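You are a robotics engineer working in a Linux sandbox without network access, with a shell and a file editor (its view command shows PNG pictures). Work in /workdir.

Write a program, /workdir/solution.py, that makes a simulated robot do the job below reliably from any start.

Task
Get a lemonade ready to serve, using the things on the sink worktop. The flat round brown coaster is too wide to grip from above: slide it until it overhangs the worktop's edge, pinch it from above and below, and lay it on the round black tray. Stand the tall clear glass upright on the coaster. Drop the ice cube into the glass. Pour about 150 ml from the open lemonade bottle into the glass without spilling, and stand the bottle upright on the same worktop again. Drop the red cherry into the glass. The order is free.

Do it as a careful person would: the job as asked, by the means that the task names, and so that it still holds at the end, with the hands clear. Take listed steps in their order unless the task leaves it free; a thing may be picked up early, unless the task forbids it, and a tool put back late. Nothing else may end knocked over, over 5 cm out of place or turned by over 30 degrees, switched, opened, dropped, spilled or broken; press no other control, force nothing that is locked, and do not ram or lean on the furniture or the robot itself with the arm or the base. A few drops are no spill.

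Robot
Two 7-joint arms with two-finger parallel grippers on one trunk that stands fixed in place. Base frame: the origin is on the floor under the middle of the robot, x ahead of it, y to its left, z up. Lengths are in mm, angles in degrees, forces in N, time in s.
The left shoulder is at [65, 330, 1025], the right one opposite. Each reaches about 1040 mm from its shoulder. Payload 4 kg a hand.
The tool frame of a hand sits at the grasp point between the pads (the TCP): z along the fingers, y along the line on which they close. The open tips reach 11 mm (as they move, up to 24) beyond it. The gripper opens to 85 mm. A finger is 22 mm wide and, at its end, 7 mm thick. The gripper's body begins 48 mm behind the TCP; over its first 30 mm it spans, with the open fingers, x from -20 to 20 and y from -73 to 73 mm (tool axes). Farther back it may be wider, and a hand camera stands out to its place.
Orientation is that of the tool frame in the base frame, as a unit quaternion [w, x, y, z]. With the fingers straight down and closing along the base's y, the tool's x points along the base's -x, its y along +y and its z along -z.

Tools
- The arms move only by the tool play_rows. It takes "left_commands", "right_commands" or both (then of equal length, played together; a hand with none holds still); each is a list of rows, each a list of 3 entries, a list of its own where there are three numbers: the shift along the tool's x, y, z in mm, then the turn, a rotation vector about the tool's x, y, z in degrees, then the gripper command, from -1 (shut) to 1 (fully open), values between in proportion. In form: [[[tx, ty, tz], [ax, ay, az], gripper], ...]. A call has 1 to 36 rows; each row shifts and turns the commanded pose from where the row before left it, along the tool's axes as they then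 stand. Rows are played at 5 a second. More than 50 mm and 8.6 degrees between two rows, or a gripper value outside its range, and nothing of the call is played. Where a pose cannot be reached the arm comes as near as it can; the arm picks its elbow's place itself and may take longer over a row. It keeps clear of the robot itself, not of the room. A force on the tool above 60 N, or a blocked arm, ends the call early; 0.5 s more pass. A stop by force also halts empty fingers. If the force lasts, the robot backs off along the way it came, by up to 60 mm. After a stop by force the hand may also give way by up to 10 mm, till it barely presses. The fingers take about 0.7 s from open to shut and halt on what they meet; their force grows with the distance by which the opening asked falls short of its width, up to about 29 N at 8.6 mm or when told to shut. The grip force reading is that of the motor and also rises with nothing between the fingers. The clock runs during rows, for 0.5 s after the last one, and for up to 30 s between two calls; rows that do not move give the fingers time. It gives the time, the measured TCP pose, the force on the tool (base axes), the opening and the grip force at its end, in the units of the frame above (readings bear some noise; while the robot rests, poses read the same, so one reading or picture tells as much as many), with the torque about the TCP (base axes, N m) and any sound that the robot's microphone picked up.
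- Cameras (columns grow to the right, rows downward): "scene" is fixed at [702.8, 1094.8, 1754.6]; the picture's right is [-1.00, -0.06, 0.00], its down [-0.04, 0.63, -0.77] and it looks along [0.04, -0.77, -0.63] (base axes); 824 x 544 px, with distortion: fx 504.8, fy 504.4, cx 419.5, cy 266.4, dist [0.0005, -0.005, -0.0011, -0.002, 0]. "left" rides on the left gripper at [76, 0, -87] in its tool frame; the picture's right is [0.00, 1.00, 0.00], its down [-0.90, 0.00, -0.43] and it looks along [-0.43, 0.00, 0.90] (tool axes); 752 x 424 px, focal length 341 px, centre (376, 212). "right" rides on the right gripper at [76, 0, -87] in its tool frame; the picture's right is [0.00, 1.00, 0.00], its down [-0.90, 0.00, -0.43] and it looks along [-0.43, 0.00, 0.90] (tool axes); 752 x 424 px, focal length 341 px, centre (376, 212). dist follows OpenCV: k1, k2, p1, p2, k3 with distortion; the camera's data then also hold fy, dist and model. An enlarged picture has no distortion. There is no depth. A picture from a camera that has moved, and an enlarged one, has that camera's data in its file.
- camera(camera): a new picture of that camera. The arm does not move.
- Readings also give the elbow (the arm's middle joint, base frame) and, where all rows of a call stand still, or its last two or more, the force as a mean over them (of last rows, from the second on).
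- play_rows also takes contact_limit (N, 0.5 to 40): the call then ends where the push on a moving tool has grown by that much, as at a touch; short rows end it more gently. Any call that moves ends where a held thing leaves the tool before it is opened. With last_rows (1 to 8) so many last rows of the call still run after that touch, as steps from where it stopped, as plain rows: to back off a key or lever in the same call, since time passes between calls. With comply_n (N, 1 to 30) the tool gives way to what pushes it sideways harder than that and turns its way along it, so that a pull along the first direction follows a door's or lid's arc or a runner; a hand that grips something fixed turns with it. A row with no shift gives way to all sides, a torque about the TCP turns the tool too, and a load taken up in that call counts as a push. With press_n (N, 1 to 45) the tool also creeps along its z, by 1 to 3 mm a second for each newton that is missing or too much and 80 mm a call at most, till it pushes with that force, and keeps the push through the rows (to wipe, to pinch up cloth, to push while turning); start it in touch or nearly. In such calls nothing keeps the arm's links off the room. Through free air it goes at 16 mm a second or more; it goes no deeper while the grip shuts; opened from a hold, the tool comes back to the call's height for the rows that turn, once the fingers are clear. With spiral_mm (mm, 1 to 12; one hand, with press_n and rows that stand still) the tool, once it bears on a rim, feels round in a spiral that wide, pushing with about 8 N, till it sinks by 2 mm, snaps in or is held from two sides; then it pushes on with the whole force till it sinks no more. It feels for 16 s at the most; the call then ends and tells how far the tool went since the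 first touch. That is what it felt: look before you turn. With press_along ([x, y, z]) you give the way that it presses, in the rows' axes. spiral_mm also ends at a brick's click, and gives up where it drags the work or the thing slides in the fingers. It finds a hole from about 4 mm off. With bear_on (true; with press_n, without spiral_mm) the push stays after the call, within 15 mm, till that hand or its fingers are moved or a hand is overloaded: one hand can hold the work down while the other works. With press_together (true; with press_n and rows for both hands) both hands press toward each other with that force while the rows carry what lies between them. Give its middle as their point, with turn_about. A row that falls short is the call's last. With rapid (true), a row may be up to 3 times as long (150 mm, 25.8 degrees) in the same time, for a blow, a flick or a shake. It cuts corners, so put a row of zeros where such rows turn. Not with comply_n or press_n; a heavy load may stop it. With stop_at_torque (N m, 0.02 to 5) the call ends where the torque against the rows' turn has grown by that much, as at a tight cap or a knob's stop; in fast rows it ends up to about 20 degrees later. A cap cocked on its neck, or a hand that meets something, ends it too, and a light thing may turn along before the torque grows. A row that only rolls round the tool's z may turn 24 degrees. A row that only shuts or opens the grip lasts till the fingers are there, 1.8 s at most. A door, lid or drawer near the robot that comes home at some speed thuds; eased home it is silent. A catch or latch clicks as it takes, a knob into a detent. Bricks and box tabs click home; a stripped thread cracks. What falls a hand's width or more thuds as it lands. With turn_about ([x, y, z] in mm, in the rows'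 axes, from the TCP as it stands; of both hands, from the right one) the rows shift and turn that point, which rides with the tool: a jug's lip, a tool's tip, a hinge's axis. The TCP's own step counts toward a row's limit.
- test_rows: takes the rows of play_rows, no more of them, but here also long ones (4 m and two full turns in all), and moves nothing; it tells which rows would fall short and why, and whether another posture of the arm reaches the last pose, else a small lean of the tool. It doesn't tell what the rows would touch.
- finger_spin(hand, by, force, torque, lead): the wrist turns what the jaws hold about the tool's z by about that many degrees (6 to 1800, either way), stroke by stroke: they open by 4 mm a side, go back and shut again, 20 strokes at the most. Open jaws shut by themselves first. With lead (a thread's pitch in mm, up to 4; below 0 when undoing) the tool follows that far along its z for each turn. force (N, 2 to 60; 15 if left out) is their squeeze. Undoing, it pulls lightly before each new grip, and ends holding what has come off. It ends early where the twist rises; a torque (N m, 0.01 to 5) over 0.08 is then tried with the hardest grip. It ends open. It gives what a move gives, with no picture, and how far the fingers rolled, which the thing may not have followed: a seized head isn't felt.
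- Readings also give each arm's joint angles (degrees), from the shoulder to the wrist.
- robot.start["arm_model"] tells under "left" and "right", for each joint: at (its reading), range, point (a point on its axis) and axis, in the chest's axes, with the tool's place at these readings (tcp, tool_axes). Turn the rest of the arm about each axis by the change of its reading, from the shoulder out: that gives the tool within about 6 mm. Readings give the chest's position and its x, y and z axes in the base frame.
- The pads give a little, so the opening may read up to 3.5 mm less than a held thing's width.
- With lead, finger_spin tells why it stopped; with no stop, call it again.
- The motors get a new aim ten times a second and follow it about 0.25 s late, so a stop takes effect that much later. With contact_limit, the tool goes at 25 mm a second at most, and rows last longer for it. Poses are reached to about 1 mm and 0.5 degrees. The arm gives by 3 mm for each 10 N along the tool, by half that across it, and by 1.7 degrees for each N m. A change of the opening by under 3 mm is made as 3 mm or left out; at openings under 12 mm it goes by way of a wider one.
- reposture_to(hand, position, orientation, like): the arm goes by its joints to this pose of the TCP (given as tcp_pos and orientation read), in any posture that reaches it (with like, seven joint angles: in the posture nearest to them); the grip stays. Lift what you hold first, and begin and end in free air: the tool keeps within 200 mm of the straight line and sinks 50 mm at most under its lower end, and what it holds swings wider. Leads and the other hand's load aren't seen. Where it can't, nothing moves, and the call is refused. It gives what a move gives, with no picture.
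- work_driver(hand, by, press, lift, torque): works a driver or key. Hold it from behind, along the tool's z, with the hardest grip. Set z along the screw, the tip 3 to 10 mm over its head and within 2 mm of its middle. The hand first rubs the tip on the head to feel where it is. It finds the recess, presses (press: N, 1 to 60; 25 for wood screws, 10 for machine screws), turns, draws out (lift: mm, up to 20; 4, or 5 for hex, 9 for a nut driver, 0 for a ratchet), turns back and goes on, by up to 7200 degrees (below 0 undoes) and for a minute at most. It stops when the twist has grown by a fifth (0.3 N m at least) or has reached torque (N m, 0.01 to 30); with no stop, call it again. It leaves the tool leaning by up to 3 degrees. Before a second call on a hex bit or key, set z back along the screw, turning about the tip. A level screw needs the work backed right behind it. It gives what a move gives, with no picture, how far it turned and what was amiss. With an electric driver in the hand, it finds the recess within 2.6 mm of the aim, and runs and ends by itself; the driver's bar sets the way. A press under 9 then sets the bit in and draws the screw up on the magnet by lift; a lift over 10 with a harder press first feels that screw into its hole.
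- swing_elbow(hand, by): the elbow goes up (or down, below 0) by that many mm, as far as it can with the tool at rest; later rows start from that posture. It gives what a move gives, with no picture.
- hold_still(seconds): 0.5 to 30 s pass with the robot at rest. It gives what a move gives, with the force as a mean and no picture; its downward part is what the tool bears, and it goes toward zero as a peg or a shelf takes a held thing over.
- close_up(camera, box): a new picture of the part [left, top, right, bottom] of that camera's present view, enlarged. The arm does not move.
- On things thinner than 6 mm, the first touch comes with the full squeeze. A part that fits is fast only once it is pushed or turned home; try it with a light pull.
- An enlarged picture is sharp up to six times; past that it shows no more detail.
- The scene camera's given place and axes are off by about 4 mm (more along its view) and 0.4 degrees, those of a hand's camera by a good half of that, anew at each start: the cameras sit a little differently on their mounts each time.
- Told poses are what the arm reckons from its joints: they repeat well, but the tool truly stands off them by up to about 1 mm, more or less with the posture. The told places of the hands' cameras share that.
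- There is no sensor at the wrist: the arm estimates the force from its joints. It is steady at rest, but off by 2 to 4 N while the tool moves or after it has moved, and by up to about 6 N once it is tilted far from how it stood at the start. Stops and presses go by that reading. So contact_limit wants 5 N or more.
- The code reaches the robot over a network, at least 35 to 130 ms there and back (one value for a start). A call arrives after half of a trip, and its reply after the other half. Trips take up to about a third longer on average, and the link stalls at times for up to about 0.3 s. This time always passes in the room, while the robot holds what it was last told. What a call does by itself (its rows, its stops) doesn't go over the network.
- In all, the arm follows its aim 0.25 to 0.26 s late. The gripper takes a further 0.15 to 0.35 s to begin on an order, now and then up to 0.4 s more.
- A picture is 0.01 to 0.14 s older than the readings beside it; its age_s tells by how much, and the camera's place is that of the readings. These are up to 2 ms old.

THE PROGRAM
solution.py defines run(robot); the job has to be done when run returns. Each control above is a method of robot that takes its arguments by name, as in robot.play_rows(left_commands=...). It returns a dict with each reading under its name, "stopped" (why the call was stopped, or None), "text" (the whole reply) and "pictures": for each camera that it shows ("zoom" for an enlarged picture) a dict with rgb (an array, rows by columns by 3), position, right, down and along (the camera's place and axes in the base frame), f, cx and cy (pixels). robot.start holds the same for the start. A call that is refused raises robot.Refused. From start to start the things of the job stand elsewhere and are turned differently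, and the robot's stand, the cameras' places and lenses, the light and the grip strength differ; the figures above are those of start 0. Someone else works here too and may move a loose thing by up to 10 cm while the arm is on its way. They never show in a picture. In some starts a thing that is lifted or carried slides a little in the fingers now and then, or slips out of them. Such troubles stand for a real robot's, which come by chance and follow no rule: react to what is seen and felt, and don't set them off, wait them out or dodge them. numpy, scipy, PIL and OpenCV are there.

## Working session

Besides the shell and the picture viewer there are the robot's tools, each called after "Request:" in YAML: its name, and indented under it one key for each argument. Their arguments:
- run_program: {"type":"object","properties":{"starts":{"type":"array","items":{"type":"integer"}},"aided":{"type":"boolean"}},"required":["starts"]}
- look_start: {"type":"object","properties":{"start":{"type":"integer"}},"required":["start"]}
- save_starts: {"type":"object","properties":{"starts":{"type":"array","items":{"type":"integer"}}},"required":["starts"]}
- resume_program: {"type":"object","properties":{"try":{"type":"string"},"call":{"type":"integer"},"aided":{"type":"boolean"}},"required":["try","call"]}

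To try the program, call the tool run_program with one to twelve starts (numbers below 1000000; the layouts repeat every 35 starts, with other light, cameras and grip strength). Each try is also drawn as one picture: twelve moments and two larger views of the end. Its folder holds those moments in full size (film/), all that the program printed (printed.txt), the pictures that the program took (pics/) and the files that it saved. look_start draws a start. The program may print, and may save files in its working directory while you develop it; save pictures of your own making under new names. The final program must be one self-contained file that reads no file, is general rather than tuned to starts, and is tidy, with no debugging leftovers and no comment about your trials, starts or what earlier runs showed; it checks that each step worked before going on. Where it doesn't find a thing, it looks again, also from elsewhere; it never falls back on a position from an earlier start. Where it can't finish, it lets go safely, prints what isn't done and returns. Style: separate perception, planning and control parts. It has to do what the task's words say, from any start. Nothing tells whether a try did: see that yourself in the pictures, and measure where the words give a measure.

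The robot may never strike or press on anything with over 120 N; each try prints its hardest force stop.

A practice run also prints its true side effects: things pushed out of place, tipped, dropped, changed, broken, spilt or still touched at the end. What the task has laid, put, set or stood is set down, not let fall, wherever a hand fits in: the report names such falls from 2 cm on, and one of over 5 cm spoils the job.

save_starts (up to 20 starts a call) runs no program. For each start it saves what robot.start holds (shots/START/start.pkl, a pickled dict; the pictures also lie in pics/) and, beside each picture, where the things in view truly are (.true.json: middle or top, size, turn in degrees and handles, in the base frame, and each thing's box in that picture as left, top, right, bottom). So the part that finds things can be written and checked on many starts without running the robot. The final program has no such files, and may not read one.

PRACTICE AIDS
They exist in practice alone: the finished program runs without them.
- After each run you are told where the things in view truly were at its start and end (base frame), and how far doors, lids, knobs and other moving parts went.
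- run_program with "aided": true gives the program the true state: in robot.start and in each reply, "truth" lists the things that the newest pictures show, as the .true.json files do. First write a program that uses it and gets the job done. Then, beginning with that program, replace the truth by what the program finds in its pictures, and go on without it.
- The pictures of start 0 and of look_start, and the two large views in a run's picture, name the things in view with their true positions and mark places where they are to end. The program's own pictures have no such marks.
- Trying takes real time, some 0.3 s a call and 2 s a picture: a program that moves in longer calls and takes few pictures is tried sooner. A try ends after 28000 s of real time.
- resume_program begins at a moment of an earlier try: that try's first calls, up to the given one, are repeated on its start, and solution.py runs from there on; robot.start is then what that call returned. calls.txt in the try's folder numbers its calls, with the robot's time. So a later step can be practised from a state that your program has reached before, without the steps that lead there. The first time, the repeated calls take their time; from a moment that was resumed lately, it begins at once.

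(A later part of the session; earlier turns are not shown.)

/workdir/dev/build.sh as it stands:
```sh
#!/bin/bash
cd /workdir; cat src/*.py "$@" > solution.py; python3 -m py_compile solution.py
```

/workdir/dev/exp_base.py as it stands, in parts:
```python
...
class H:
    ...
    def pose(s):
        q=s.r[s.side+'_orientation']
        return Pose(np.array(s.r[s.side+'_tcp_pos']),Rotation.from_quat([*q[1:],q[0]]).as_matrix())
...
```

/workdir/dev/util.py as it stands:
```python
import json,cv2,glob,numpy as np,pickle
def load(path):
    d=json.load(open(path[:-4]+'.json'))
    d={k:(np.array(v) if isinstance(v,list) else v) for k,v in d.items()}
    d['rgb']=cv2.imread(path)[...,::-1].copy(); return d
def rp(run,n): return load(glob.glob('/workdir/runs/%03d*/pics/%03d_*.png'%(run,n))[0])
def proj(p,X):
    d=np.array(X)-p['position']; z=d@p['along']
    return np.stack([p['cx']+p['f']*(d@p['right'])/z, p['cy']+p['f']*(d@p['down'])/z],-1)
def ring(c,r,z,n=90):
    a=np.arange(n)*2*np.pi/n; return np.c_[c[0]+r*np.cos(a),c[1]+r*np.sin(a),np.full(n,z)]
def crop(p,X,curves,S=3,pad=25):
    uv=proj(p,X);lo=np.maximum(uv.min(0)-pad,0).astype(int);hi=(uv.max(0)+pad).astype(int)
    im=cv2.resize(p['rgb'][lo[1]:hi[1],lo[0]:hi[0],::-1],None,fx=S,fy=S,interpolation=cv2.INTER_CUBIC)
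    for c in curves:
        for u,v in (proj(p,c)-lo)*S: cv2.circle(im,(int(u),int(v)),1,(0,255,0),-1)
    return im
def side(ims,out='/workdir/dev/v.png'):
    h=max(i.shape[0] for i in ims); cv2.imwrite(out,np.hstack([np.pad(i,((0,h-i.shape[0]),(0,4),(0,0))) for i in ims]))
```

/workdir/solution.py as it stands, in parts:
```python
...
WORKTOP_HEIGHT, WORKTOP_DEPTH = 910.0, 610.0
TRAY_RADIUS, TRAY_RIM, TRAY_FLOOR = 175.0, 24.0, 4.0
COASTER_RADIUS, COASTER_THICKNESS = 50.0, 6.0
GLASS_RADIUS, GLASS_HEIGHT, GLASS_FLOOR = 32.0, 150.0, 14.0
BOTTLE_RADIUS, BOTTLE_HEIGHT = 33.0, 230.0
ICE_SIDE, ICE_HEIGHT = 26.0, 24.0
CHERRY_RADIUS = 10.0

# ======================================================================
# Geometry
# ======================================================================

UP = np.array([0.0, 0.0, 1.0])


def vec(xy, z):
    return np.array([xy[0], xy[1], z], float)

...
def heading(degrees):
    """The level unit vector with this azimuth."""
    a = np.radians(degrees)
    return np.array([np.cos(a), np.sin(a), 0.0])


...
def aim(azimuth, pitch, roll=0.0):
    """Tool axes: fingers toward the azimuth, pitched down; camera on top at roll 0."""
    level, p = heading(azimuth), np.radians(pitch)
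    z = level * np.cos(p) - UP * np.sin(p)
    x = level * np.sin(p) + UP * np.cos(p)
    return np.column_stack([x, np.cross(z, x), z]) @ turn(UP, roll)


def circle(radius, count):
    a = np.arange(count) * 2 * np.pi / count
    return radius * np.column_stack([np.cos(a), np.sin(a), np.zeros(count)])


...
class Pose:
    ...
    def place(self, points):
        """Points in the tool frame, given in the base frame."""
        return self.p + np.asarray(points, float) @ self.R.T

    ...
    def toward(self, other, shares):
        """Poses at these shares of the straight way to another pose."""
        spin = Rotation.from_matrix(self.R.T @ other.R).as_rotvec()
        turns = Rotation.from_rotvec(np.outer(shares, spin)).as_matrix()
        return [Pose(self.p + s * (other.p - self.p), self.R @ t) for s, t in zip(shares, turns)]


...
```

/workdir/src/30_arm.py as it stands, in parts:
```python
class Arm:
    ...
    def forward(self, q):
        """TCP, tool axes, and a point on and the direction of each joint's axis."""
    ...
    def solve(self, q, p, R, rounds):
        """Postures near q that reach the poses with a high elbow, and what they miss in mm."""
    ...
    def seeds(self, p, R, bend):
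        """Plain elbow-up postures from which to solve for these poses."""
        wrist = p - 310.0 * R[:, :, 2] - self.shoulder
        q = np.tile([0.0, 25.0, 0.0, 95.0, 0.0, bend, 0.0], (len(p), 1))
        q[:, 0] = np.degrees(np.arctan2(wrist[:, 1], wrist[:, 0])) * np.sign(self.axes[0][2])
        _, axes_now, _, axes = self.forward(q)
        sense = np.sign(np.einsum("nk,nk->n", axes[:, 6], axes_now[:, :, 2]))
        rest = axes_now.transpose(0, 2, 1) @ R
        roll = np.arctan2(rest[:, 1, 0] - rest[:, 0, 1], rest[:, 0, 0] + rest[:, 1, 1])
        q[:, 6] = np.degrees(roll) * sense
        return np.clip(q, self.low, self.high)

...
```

```bash
cd /workdir
cat > src/15_world.py <<'E'


# ======================================================================
# What is known of the room
# ======================================================================

SHAPES = {  # upright cylinders that enclose a thing: radius, height
    "tray": [(TRAY_RADIUS, TRAY_FLOOR)],
    "coaster": [(COASTER_RADIUS, COASTER_THICKNESS)],
    "glass": [(GLASS_RADIUS, GLASS_HEIGHT)],
    "bottle": [(BOTTLE_RADIUS, 165.0), (24.0, 195.0), (17.0, BOTTLE_HEIGHT)],
    "ice": [(17.0, ICE_HEIGHT)],
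    "cherry": [(CHERRY_RADIUS + 1, 2 * CHERRY_RADIUS)],
    "cap": [(16.0, 16.0)],
}


@dataclass
class Worktop:
    """The worktop: a point on its front edge, the azimuth into it, and its ends along the edge."""
    origin: np.ndarray
    azimuth: float
    right_end: float = -600.0
    left_end: float = 600.0

    @property
    def height(self):
        return self.origin[2]

    def at(self, inward, leftward, above=0.0):
        return self.origin + inward * heading(self.azimuth) + leftward * heading(self.azimuth + 90) + above * UP

    def coordinates(self, points):
        offset = points - self.origin
        return offset @ heading(self.azimuth), offset @ heading(self.azimuth + 90)

    def margin(self, points):
        """How far points lie inside the worktop's outline."""
        inward, leftward = self.coordinates(points)
        return np.minimum(np.minimum(inward, WORKTOP_DEPTH - inward),
                          np.minimum(leftward - self.right_end, self.left_end - leftward))


@dataclass
class World:
    worktop: Worktop
    places: dict                                   # name -> middle of the thing's foot
    clutter: list = field(default_factory=list)    # (place, radius, height) of what else stands there
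    ice_yaw: float = 0.0

    def gap_to_room(self, points):
        """Distance of points from the worktop, the wall behind it and the tray's floor."""
        inward, leftward = self.worktop.coordinates(points)
        above = points[..., 2] - self.worktop.height
        gap = np.maximum(np.maximum(-inward, self.worktop.right_end - leftward), above)
        gap = np.minimum(gap, WORKTOP_DEPTH - 20 - inward)
        return np.minimum(gap, self.gap_to_cylinder(points, self.places["tray"], *SHAPES["tray"][0]))

    def gap_to_things(self, points, ignore=()):
        """Distance of points from the tray's rim and from the things that are not ignored."""
        tray = self.places["tray"]
        across = np.abs(np.linalg.norm((points - tray)[..., :2], axis=-1) - (TRAY_RADIUS - 7)) - 7
        gap = np.maximum(across, points[..., 2] - tray[2] - TRAY_RIM)
        cylinders = [(place, *shape) for name, place in self.places.items()
                     if name != "tray" and name not in ignore for shape in SHAPES[name]]
        for cylinder in cylinders + self.clutter:
            gap = np.minimum(gap, self.gap_to_cylinder(points, *cylinder))
        return gap

    @staticmethod
    def gap_to_cylinder(points, place, radius, height):
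        beside = np.hypot(points[..., 0] - place[0], points[..., 1] - place[1]) - radius
        return np.maximum(beside, points[..., 2] - place[2] - height)


# The hand, in its tool frame.
OPEN, WRIST_LENGTH = 85.0, 310.0
EYE = np.array([76.0, 0.0, -87.0])
EYE_AXES = np.array([[0.0, 1.0, 0.0], [-0.9035, 0.0, -0.4286], [-0.4286, 0.0, 0.9035]])
EYE_FOCAL, EYE_SIZE = 341.0, (752, 424)
PAD_POINTS = 16


def fingertip(opening):
    """How far the fingers reach beyond the TCP: they swing forward as they shut."""
    return float(np.sqrt(57.5 ** 2 - (opening / 2 - 5.7) ** 2) - 33.0)


def corners(xs, ys, zs):
    return np.array(list(itertools.product(xs, ys, zs)), float)


def finger_parts(opening, side):
    """Corners of a finger's pad, of its back and of its linkage."""
    half, tip = opening / 2, fingertip(opening)
    parts = (corners((-11, 11), (half, half + 7), (tip, tip - 20)),
             corners((-14, 14), (half + 14,), (tip - 22,)),
             corners((-14, 14), (half + 31,), (tip - 45,)),
             corners((-18, 18), (62 + 0.2 * half,), (-64 - 0.55 * half,)))
    return [part * [1, side, 1] for part in parts]


def hand_points(opening):
    """Points on the surface of hand and wrist; the pads come first."""
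    left, right = finger_parts(opening, 1), finger_parts(opening, -1)
    rings = [circle(radius, 12) + UP * z for radius, z in
             ((39, -85), (39, -120), (47, -155), (47, -190), (47, -225), (47, -260), (58, -WRIST_LENGTH))]
    fittings = [corners((-20, 0, 20), (-20, 0, 20), (-58,)), corners((64, 94), (-15, 15), (-76, -108)),
                corners((-74,), (-16, 16), (-82, -116)), corners((60, 85), (-45, 0, 45), (-140, -165))]
    return np.vstack([left[0], right[0], *left[1:], *right[1:], *rings, *fittings])


def body_points(name):
    """Points on the surface of an upright thing, from the middle of its foot."""
    if name == "bottle":
        profile = [(30, 0), (33, 40), (33, 80), (33, 120), (32, 145), (27, 165), (21, 185), (16, 205),
                   (16, 214), (13, BOTTLE_HEIGHT)]
    else:
        radius, height = SHAPES[name][0]
        profile = [(radius, z) for z in np.linspace(0, height, 2 + int(height // 50))]
    return np.vstack([circle(radius, 16) + UP * z for radius, z in profile])
E
cat > src/32_planner.py <<'E'


@dataclass
class Route:
    """Poses that a hand passes in straight lines, and what to keep clear on the way."""
    side: str
    poses: list
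    cost: float = 0.0
    opening: float = OPEN
    load: np.ndarray = None       # points of what is held, in the tool frame
    ignore: tuple = ()            # things that the hand is meant to touch
    postures: np.ndarray = None   # joint angles at the poses, once the route is judged


class Judge:
    """Tells which routes the arms can follow without touching anything, and ranks them."""

    MARGIN = 6.0

    def __init__(self, arms, world, postures):
        self.arms, self.world, self.postures = arms, world, postures

    def links(self, side, q):
        """Balls (middles, radius) along an arm, from its base to the hand."""
        tcp, _, joints, _ = self.arms[side].forward(q)
        base = joints[:, 0] - UP * 150
        knots = [base, joints[:, 1], joints[:, 3], joints[:, 5], tcp]
        shares = np.linspace(0, 1, 7)[:, None, None]
        return np.concatenate([a + shares * (b - a) for a, b in zip(knots, knots[1:])]).transpose(1, 0, 2), 55.0

    def body_gap(self, side, points):
        """Distance of points from the other arm, and from this arm's own column."""
        other = OTHER[side]
        balls, radius = self.links(other, self.postures[other][None])
        shoulder = self.arms[side].shoulder
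        gap = World.gap_to_cylinder(points, shoulder, 65.0, 70.0)
        return np.minimum(gap, cKDTree(balls[0]).query(points, distance_upper_bound=200.0)[0] - radius - 25.0)

    def hand_gap(self, route):
        """The least room that hand and load have on a route; below zero it is blocked."""
        poses = route.poses[:1]
        for a, b in zip(route.poses, route.poses[1:]):
            distance, angle = a.gap(b)
            count = 1 + int(max(distance / 20, angle / 5))
            poses += a.toward(b, np.arange(1, count + 1) / count)
        shape = hand_points(route.opening)
        keep = np.where(np.arange(len(shape)) < PAD_POINTS, -1.0, 4.0)
        if route.load is not None:
            shape, keep = np.vstack([shape, route.load]), np.r_[keep, np.full(len(route.load), -8.0)]
        points = np.array([pose.place(shape) for pose in poses])
        if (self.world.gap_to_room(points) < keep).any():
            return -1.0
        gap = self.world.gap_to_things(points, route.ignore).min() - self.MARGIN
        return gap if gap < 0 else min(gap, self.body_gap(route.side, points[::2, ::2]).min())

    def arm_gap(self, side, q):
        """The room that elbow and forearm have in these postures."""
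        balls, radius = self.links(side, q)
        balls = balls[:, 13:21]
        lowest = balls - UP * radius / 2
        gap = np.minimum(self.world.gap_to_things(lowest), self.world.gap_to_room(lowest))
        other, _ = self.links(OTHER[side], self.postures[OTHER[side]][None])
        return np.minimum(gap, cKDTree(other[0]).query(balls)[0] - radius - 20.0).min(1) - radius

    def follow(self, side, routes, q):
        """Tracks routes of equal length from postures q; returns the postures and a cost for each."""
        arm = self.arms[side]
        postures, cost = [], np.zeros(len(routes))
        slack, gap = np.full(len(routes), 99.0), np.full(len(routes), 99.0)
        for k in range(len(routes[0].poses)):
            legs = [(r.poses[max(k - 1, 0)], r.poses[k]) for r in routes]
            count = 1 + int(max(max(distance / 70, angle / 14) for distance, angle in (a.gap(b) for a, b in legs)))
            steps = [a.toward(b, np.arange(1, count + 1) / count) for a, b in legs]
            for i in range(count):
                p, R = np.array([s[i].p for s in steps]), np.array([s[i].R for s in steps])
                last = i == count - 1
                q, miss = arm.solve(q, p, R, 10 if last else 5)
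                cost[miss > (2.0 if last else 8.0)] = np.inf
                slack, gap = np.minimum(slack, arm.slack(q)), np.minimum(gap, self.arm_gap(side, q))
                cost += np.maximum(0, np.abs(q[:, 4]) - 120) / 100
            postures.append(q)
        postures = np.stack(postures, 1)
        cost += np.maximum(0, 15 - slack) / 6 + np.maximum(0, 35 - postures[:, :, 3].min(1)) / 10
        cost += np.maximum(0, 25 - gap) / 15
        cost[(gap < 0) | (slack < 1.0)] = np.inf
        return postures, cost

    def ranked(self, routes, start=None):
        """The routes that can be done, best first: from the posture given, or from any."""
        clear = []
        for route in routes:
            gap = self.hand_gap(route)
            if gap >= 0:
                clear.append(replace(route, cost=route.cost + max(0.0, 25 - gap) / 12))
        good = []
        for side, count in sorted({(r.side, len(r.poses)) for r in clear}):
            group = [r for r in clear if (r.side, len(r.poses)) == (side, count)]
            if start is None:
                arm = self.arms[side]
                p, R = np.array([r.poses[0].p for r in group]), np.array([r.poses[0].R for r in group])
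                q = np.vstack([arm.solve(arm.seeds(p, R, bend), p, R, 25)[0] for bend in (50.0, -50.0)])
                group = group * 2
            else:
                q = np.tile(start, (len(group), 1))
            postures, costs = self.follow(side, group, q)
            good += [replace(r, postures=qs, cost=r.cost + c)
                     for r, qs, c in zip(group, postures, costs) if np.isfinite(c)]
        return sorted(good, key=lambda r: r.cost)

    def swing_is_clear(self, side, start, goal):
        """Whether the hand stays clear while the joints turn evenly from one posture to another."""
        q = start + np.linspace(0, 1, 20)[:, None] * (goal - start)
        p, R, _, _ = self.arms[side].forward(q)
        points = p[:, None] + hand_points(OPEN) @ R.transpose(0, 2, 1)
        return min(self.world.gap_to_room(points).min(), self.world.gap_to_things(points).min()) > 12
E
python3 - <<'E'
s=open('/workdir/src/30_arm.py').read()
s='''

# ======================================================================
# Planning
# ======================================================================

SIDES = ("right", "left")
OTHER = {"left": "right", "right": "left"}
'''+s
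s=s.replace("wrist = p - 310.0 *","wrist = p - WRIST_LENGTH *")
open('/workdir/src/30_arm.py','w').write(s)
E
cat > src/00_head.py <<'E'
"""Serve a lemonade."""
import itertools
from dataclasses import dataclass, field, replace
from functools import cached_property

import cv2
import numpy as np
from scipy import ndimage
from scipy.spatial import cKDTree
from scipy.spatial.transform import Rotation
E
dev/build.sh; python3 - <<'E'
import sys; sys.path.insert(0,'/workdir/dev'); sys.path.insert(0,'/workdir')
from util import *
from solution import *
ims=[]
P=Pose(np.array([799,218,1055.2]),aim(-10,0))
pts=P.place(hand_points(57))
ims.append(crop(rp(8,165),pts,[pts],2.6,10))
p=rp(8,167); im=p['rgb'][...,::-1].copy()
for u,v in proj(p,pts): cv2.circle(im,(int(u),int(v)),3,(0,255,0),-1)
ims.append(im)
side(ims)
E
```

```text
(no output)
```

View /workdir/dev/v.png

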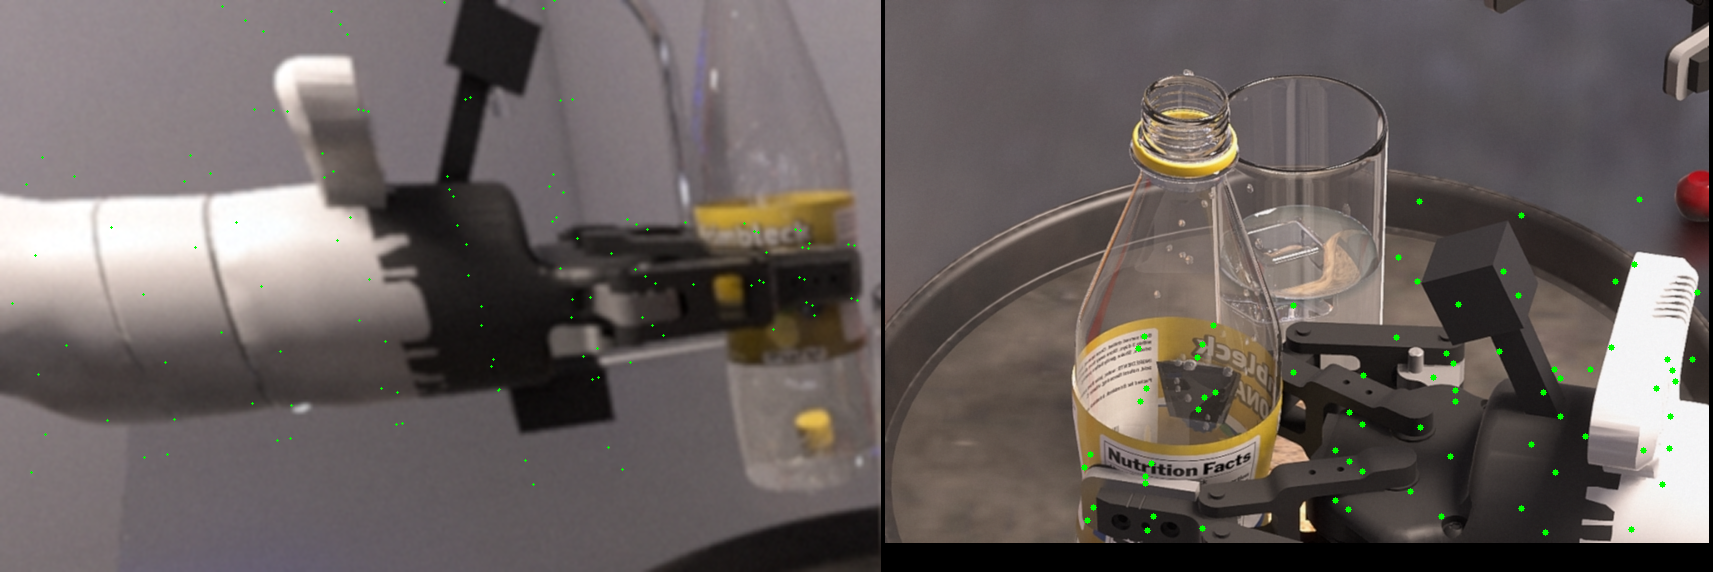

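```bash
cd /workdir; ls; ls src dev runs; wc -l src/*.py
```

```text
__pycache__
dev
pics
runs
shots
solution.py
src
start0
dev:
build.sh
exp1.py
exp2.py
exp_base.py
m0.png
m1.png
m2.png
m3.png
mont.py
pr.sh
pv.py
summ.py
t_scene.py
util.py
v.png

runs:
003_start0
004_start0
005_start0
006_start0
007_start0
008_start0

src:
00_head.py
05_things.py
10_geometry.py
15_world.py
20_picture.py
30_arm.py
32_planner.py
   10 src/00_head.py
    9 src/05_things.py
   90 src/10_geometry.py
  121 src/15_world.py
  133 src/20_picture.py
   74 src/30_arm.py
  115 src/32_planner.py
  552 total
```

```bash
cd /workdir; cat src/00_head.py src/05_things.py src/10_geometry.py src/15_world.py
```

```text
"""Serve a lemonade."""
import itertools
from dataclasses import dataclass, field, replace
from functools import cached_property

import cv2
import numpy as np
from scipy import ndimage
from scipy.spatial import cKDTree
from scipy.spatial.transform import Rotation

# Sizes of the things, in mm.
WORKTOP_HEIGHT, WORKTOP_DEPTH = 910.0, 610.0
TRAY_RADIUS, TRAY_RIM, TRAY_FLOOR = 175.0, 24.0, 4.0
COASTER_RADIUS, COASTER_THICKNESS = 50.0, 6.0
GLASS_RADIUS, GLASS_HEIGHT, GLASS_FLOOR = 32.0, 150.0, 14.0
BOTTLE_RADIUS, BOTTLE_HEIGHT = 33.0, 230.0
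ICE_SIDE, ICE_HEIGHT = 26.0, 24.0
CHERRY_RADIUS = 10.0


# ======================================================================
# Geometry
# ======================================================================

UP = np.array([0.0, 0.0, 1.0])


def vec(xy, z):
    return np.array([xy[0], xy[1], z], float)


def unit(v):
    return v / np.linalg.norm(v, axis=-1, keepdims=True)


def heading(degrees):
    """The level unit vector with this azimuth."""
    a = np.radians(degrees)
    return np.array([np.cos(a), np.sin(a), 0.0])


def azimuth_of(v):
    return float(np.degrees(np.arctan2(v[1], v[0])))


def wrap(degrees, period=360.0):
    return (degrees + period / 2) % period - period / 2


def apart(a, b):
    """Level distance between two points."""
    return float(np.hypot(a[0] - b[0], a[1] - b[1]))


def turn(axis, degrees):
    return Rotation.from_rotvec(np.asarray(axis, float) * np.radians(degrees)).as_matrix()


def aim(azimuth, pitch, roll=0.0):
    """Tool axes: fingers toward the azimuth, pitched down; camera on top at roll 0."""
    level, p = heading(azimuth), np.radians(pitch)
    z = level * np.cos(p) - UP * np.sin(p)
    x = level * np.sin(p) + UP * np.cos(p)
    return np.column_stack([x, np.cross(z, x), z]) @ turn(UP, roll)


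def circle(radius, count):
    a = np.arange(count) * 2 * np.pi / count
    return radius * np.column_stack([np.cos(a), np.sin(a), np.zeros(count)])


@dataclass
class Pose:
    p: np.ndarray
    R: np.ndarray

    def moved(self, shift):
        return Pose(self.p + shift, self.R)

    def backed(self, distance):
        return self.moved(-distance * self.R[:, 2])

    def at_height(self, z):
        return Pose(vec(self.p, z), self.R)

    def place(self, points):
        """Points in the tool frame, given in the base frame."""
        return self.p + np.asarray(points, float) @ self.R.T

    def local(self, points):
        return (np.asarray(points, float) - self.p) @ self.R

    def gap(self, other):
        """Distance in mm and angle in degrees to another pose."""
        cosine = (np.trace(self.R.T @ other.R) - 1) / 2
        return (float(np.linalg.norm(other.p - self.p)),
                float(np.degrees(np.arccos(np.clip(cosine, -1, 1)))))

    def toward(self, other, shares):
        """Poses at these shares of the straight way to another pose."""
        spin = Rotation.from_matrix(self.R.T @ other.R).as_rotvec()
        turns = Rotation.from_rotvec(np.outer(shares, spin)).as_matrix()
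        return [Pose(self.p + s * (other.p - self.p), self.R @ t) for s, t in zip(shares, turns)]


def holding(point, at, R):
    """The pose with axes R that puts a point of the tool frame at a place."""
    return Pose(at - R @ point, R)


# ======================================================================
# What is known of the room
# ======================================================================

SHAPES = {  # upright cylinders that enclose a thing: radius, height
    "tray": [(TRAY_RADIUS, TRAY_FLOOR)],
    "coaster": [(COASTER_RADIUS, COASTER_THICKNESS)],
    "glass": [(GLASS_RADIUS, GLASS_HEIGHT)],
    "bottle": [(BOTTLE_RADIUS, 165.0), (24.0, 195.0), (17.0, BOTTLE_HEIGHT)],
    "ice": [(17.0, ICE_HEIGHT)],
    "cherry": [(CHERRY_RADIUS + 1, 2 * CHERRY_RADIUS)],
    "cap": [(16.0, 16.0)],
}


@dataclass
class Worktop:
    """The worktop: a point on its front edge, the azimuth into it, and its ends along the edge."""
    origin: np.ndarray
    azimuth: float
    right_end: float = -600.0
    left_end: float = 600.0

    @property
    def height(self):
        return self.origin[2]

    def at(self, inward, leftward, above=0.0):
        return self.origin + inward * heading(self.azimuth) + leftward * heading(self.azimuth + 90) + above * UP

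    def coordinates(self, points):
        offset = points - self.origin
        return offset @ heading(self.azimuth), offset @ heading(self.azimuth + 90)

    def margin(self, points):
        """How far points lie inside the worktop's outline."""
        inward, leftward = self.coordinates(points)
        return np.minimum(np.minimum(inward, WORKTOP_DEPTH - inward),
                          np.minimum(leftward - self.right_end, self.left_end - leftward))


@dataclass
class World:
    worktop: Worktop
    places: dict                                   # name -> middle of the thing's foot
    clutter: list = field(default_factory=list)    # (place, radius, height) of what else stands there
    ice_yaw: float = 0.0

    def gap_to_room(self, points):
        """Distance of points from the worktop, the wall behind it and the tray's floor."""
        inward, leftward = self.worktop.coordinates(points)
        above = points[..., 2] - self.worktop.height
        gap = np.maximum(np.maximum(-inward, self.worktop.right_end - leftward), above)
        gap = np.minimum(gap, WORKTOP_DEPTH - 20 - inward)
        return np.minimum(gap, self.gap_to_cylinder(points, self.places["tray"], *SHAPES["tray"][0]))

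    def gap_to_things(self, points, ignore=()):
        """Distance of points from the tray's rim and from the things that are not ignored."""
        tray = self.places["tray"]
        across = np.abs(np.linalg.norm((points - tray)[..., :2], axis=-1) - (TRAY_RADIUS - 7)) - 7
        gap = np.maximum(across, points[..., 2] - tray[2] - TRAY_RIM)
        cylinders = [(place, *shape) for name, place in self.places.items()
                     if name != "tray" and name not in ignore for shape in SHAPES[name]]
        for cylinder in cylinders + self.clutter:
            gap = np.minimum(gap, self.gap_to_cylinder(points, *cylinder))
        return gap

    @staticmethod
    def gap_to_cylinder(points, place, radius, height):
        beside = np.hypot(points[..., 0] - place[0], points[..., 1] - place[1]) - radius
        return np.maximum(beside, points[..., 2] - place[2] - height)


# The hand, in its tool frame.
OPEN, WRIST_LENGTH = 85.0, 310.0
EYE = np.array([76.0, 0.0, -87.0])
EYE_AXES = np.array([[0.0, 1.0, 0.0], [-0.9035, 0.0, -0.4286], [-0.4286, 0.0, 0.9035]])
EYE_FOCAL, EYE_SIZE = 341.0, (752, 424)
PAD_POINTS = 16


def fingertip(opening):
    """How far the fingers reach beyond the TCP: they swing forward as they shut."""
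    return float(np.sqrt(57.5 ** 2 - (opening / 2 - 5.7) ** 2) - 33.0)


def corners(xs, ys, zs):
    return np.array(list(itertools.product(xs, ys, zs)), float)


def finger_parts(opening, side):
    """Corners of a finger's pad, of its back and of its linkage."""
    half, tip = opening / 2, fingertip(opening)
    parts = (corners((-11, 11), (half, half + 7), (tip, tip - 20)),
             corners((-14, 14), (half + 14,), (tip - 22,)),
             corners((-14, 14), (half + 31,), (tip - 45,)),
             corners((-18, 18), (62 + 0.2 * half,), (-64 - 0.55 * half,)))
    return [part * [1, side, 1] for part in parts]


def hand_points(opening):
    """Points on the surface of hand and wrist; the pads come first."""
    left, right = finger_parts(opening, 1), finger_parts(opening, -1)
    rings = [circle(radius, 12) + UP * z for radius, z in
             ((39, -85), (39, -120), (47, -155), (47, -190), (47, -225), (47, -260), (58, -WRIST_LENGTH))]
    fittings = [corners((-20, 0, 20), (-20, 0, 20), (-58,)), corners((64, 94), (-15, 15), (-76, -108)),
                corners((-74,), (-16, 16), (-82, -116)), corners((60, 85), (-45, 0, 45), (-140, -165))]
    return np.vstack([left[0], right[0], *left[1:], *right[1:], *rings, *fittings])


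def body_points(name):
    """Points on the surface of an upright thing, from the middle of its foot."""
    if name == "bottle":
        profile = [(30, 0), (33, 40), (33, 80), (33, 120), (32, 145), (27, 165), (21, 185), (16, 205),
                   (16, 214), (13, BOTTLE_HEIGHT)]
    else:
        radius, height = SHAPES[name][0]
        profile = [(radius, z) for z in np.linspace(0, height, 2 + int(height // 50))]
    return np.vstack([circle(radius, 16) + UP * z for radius, z in profile])
```

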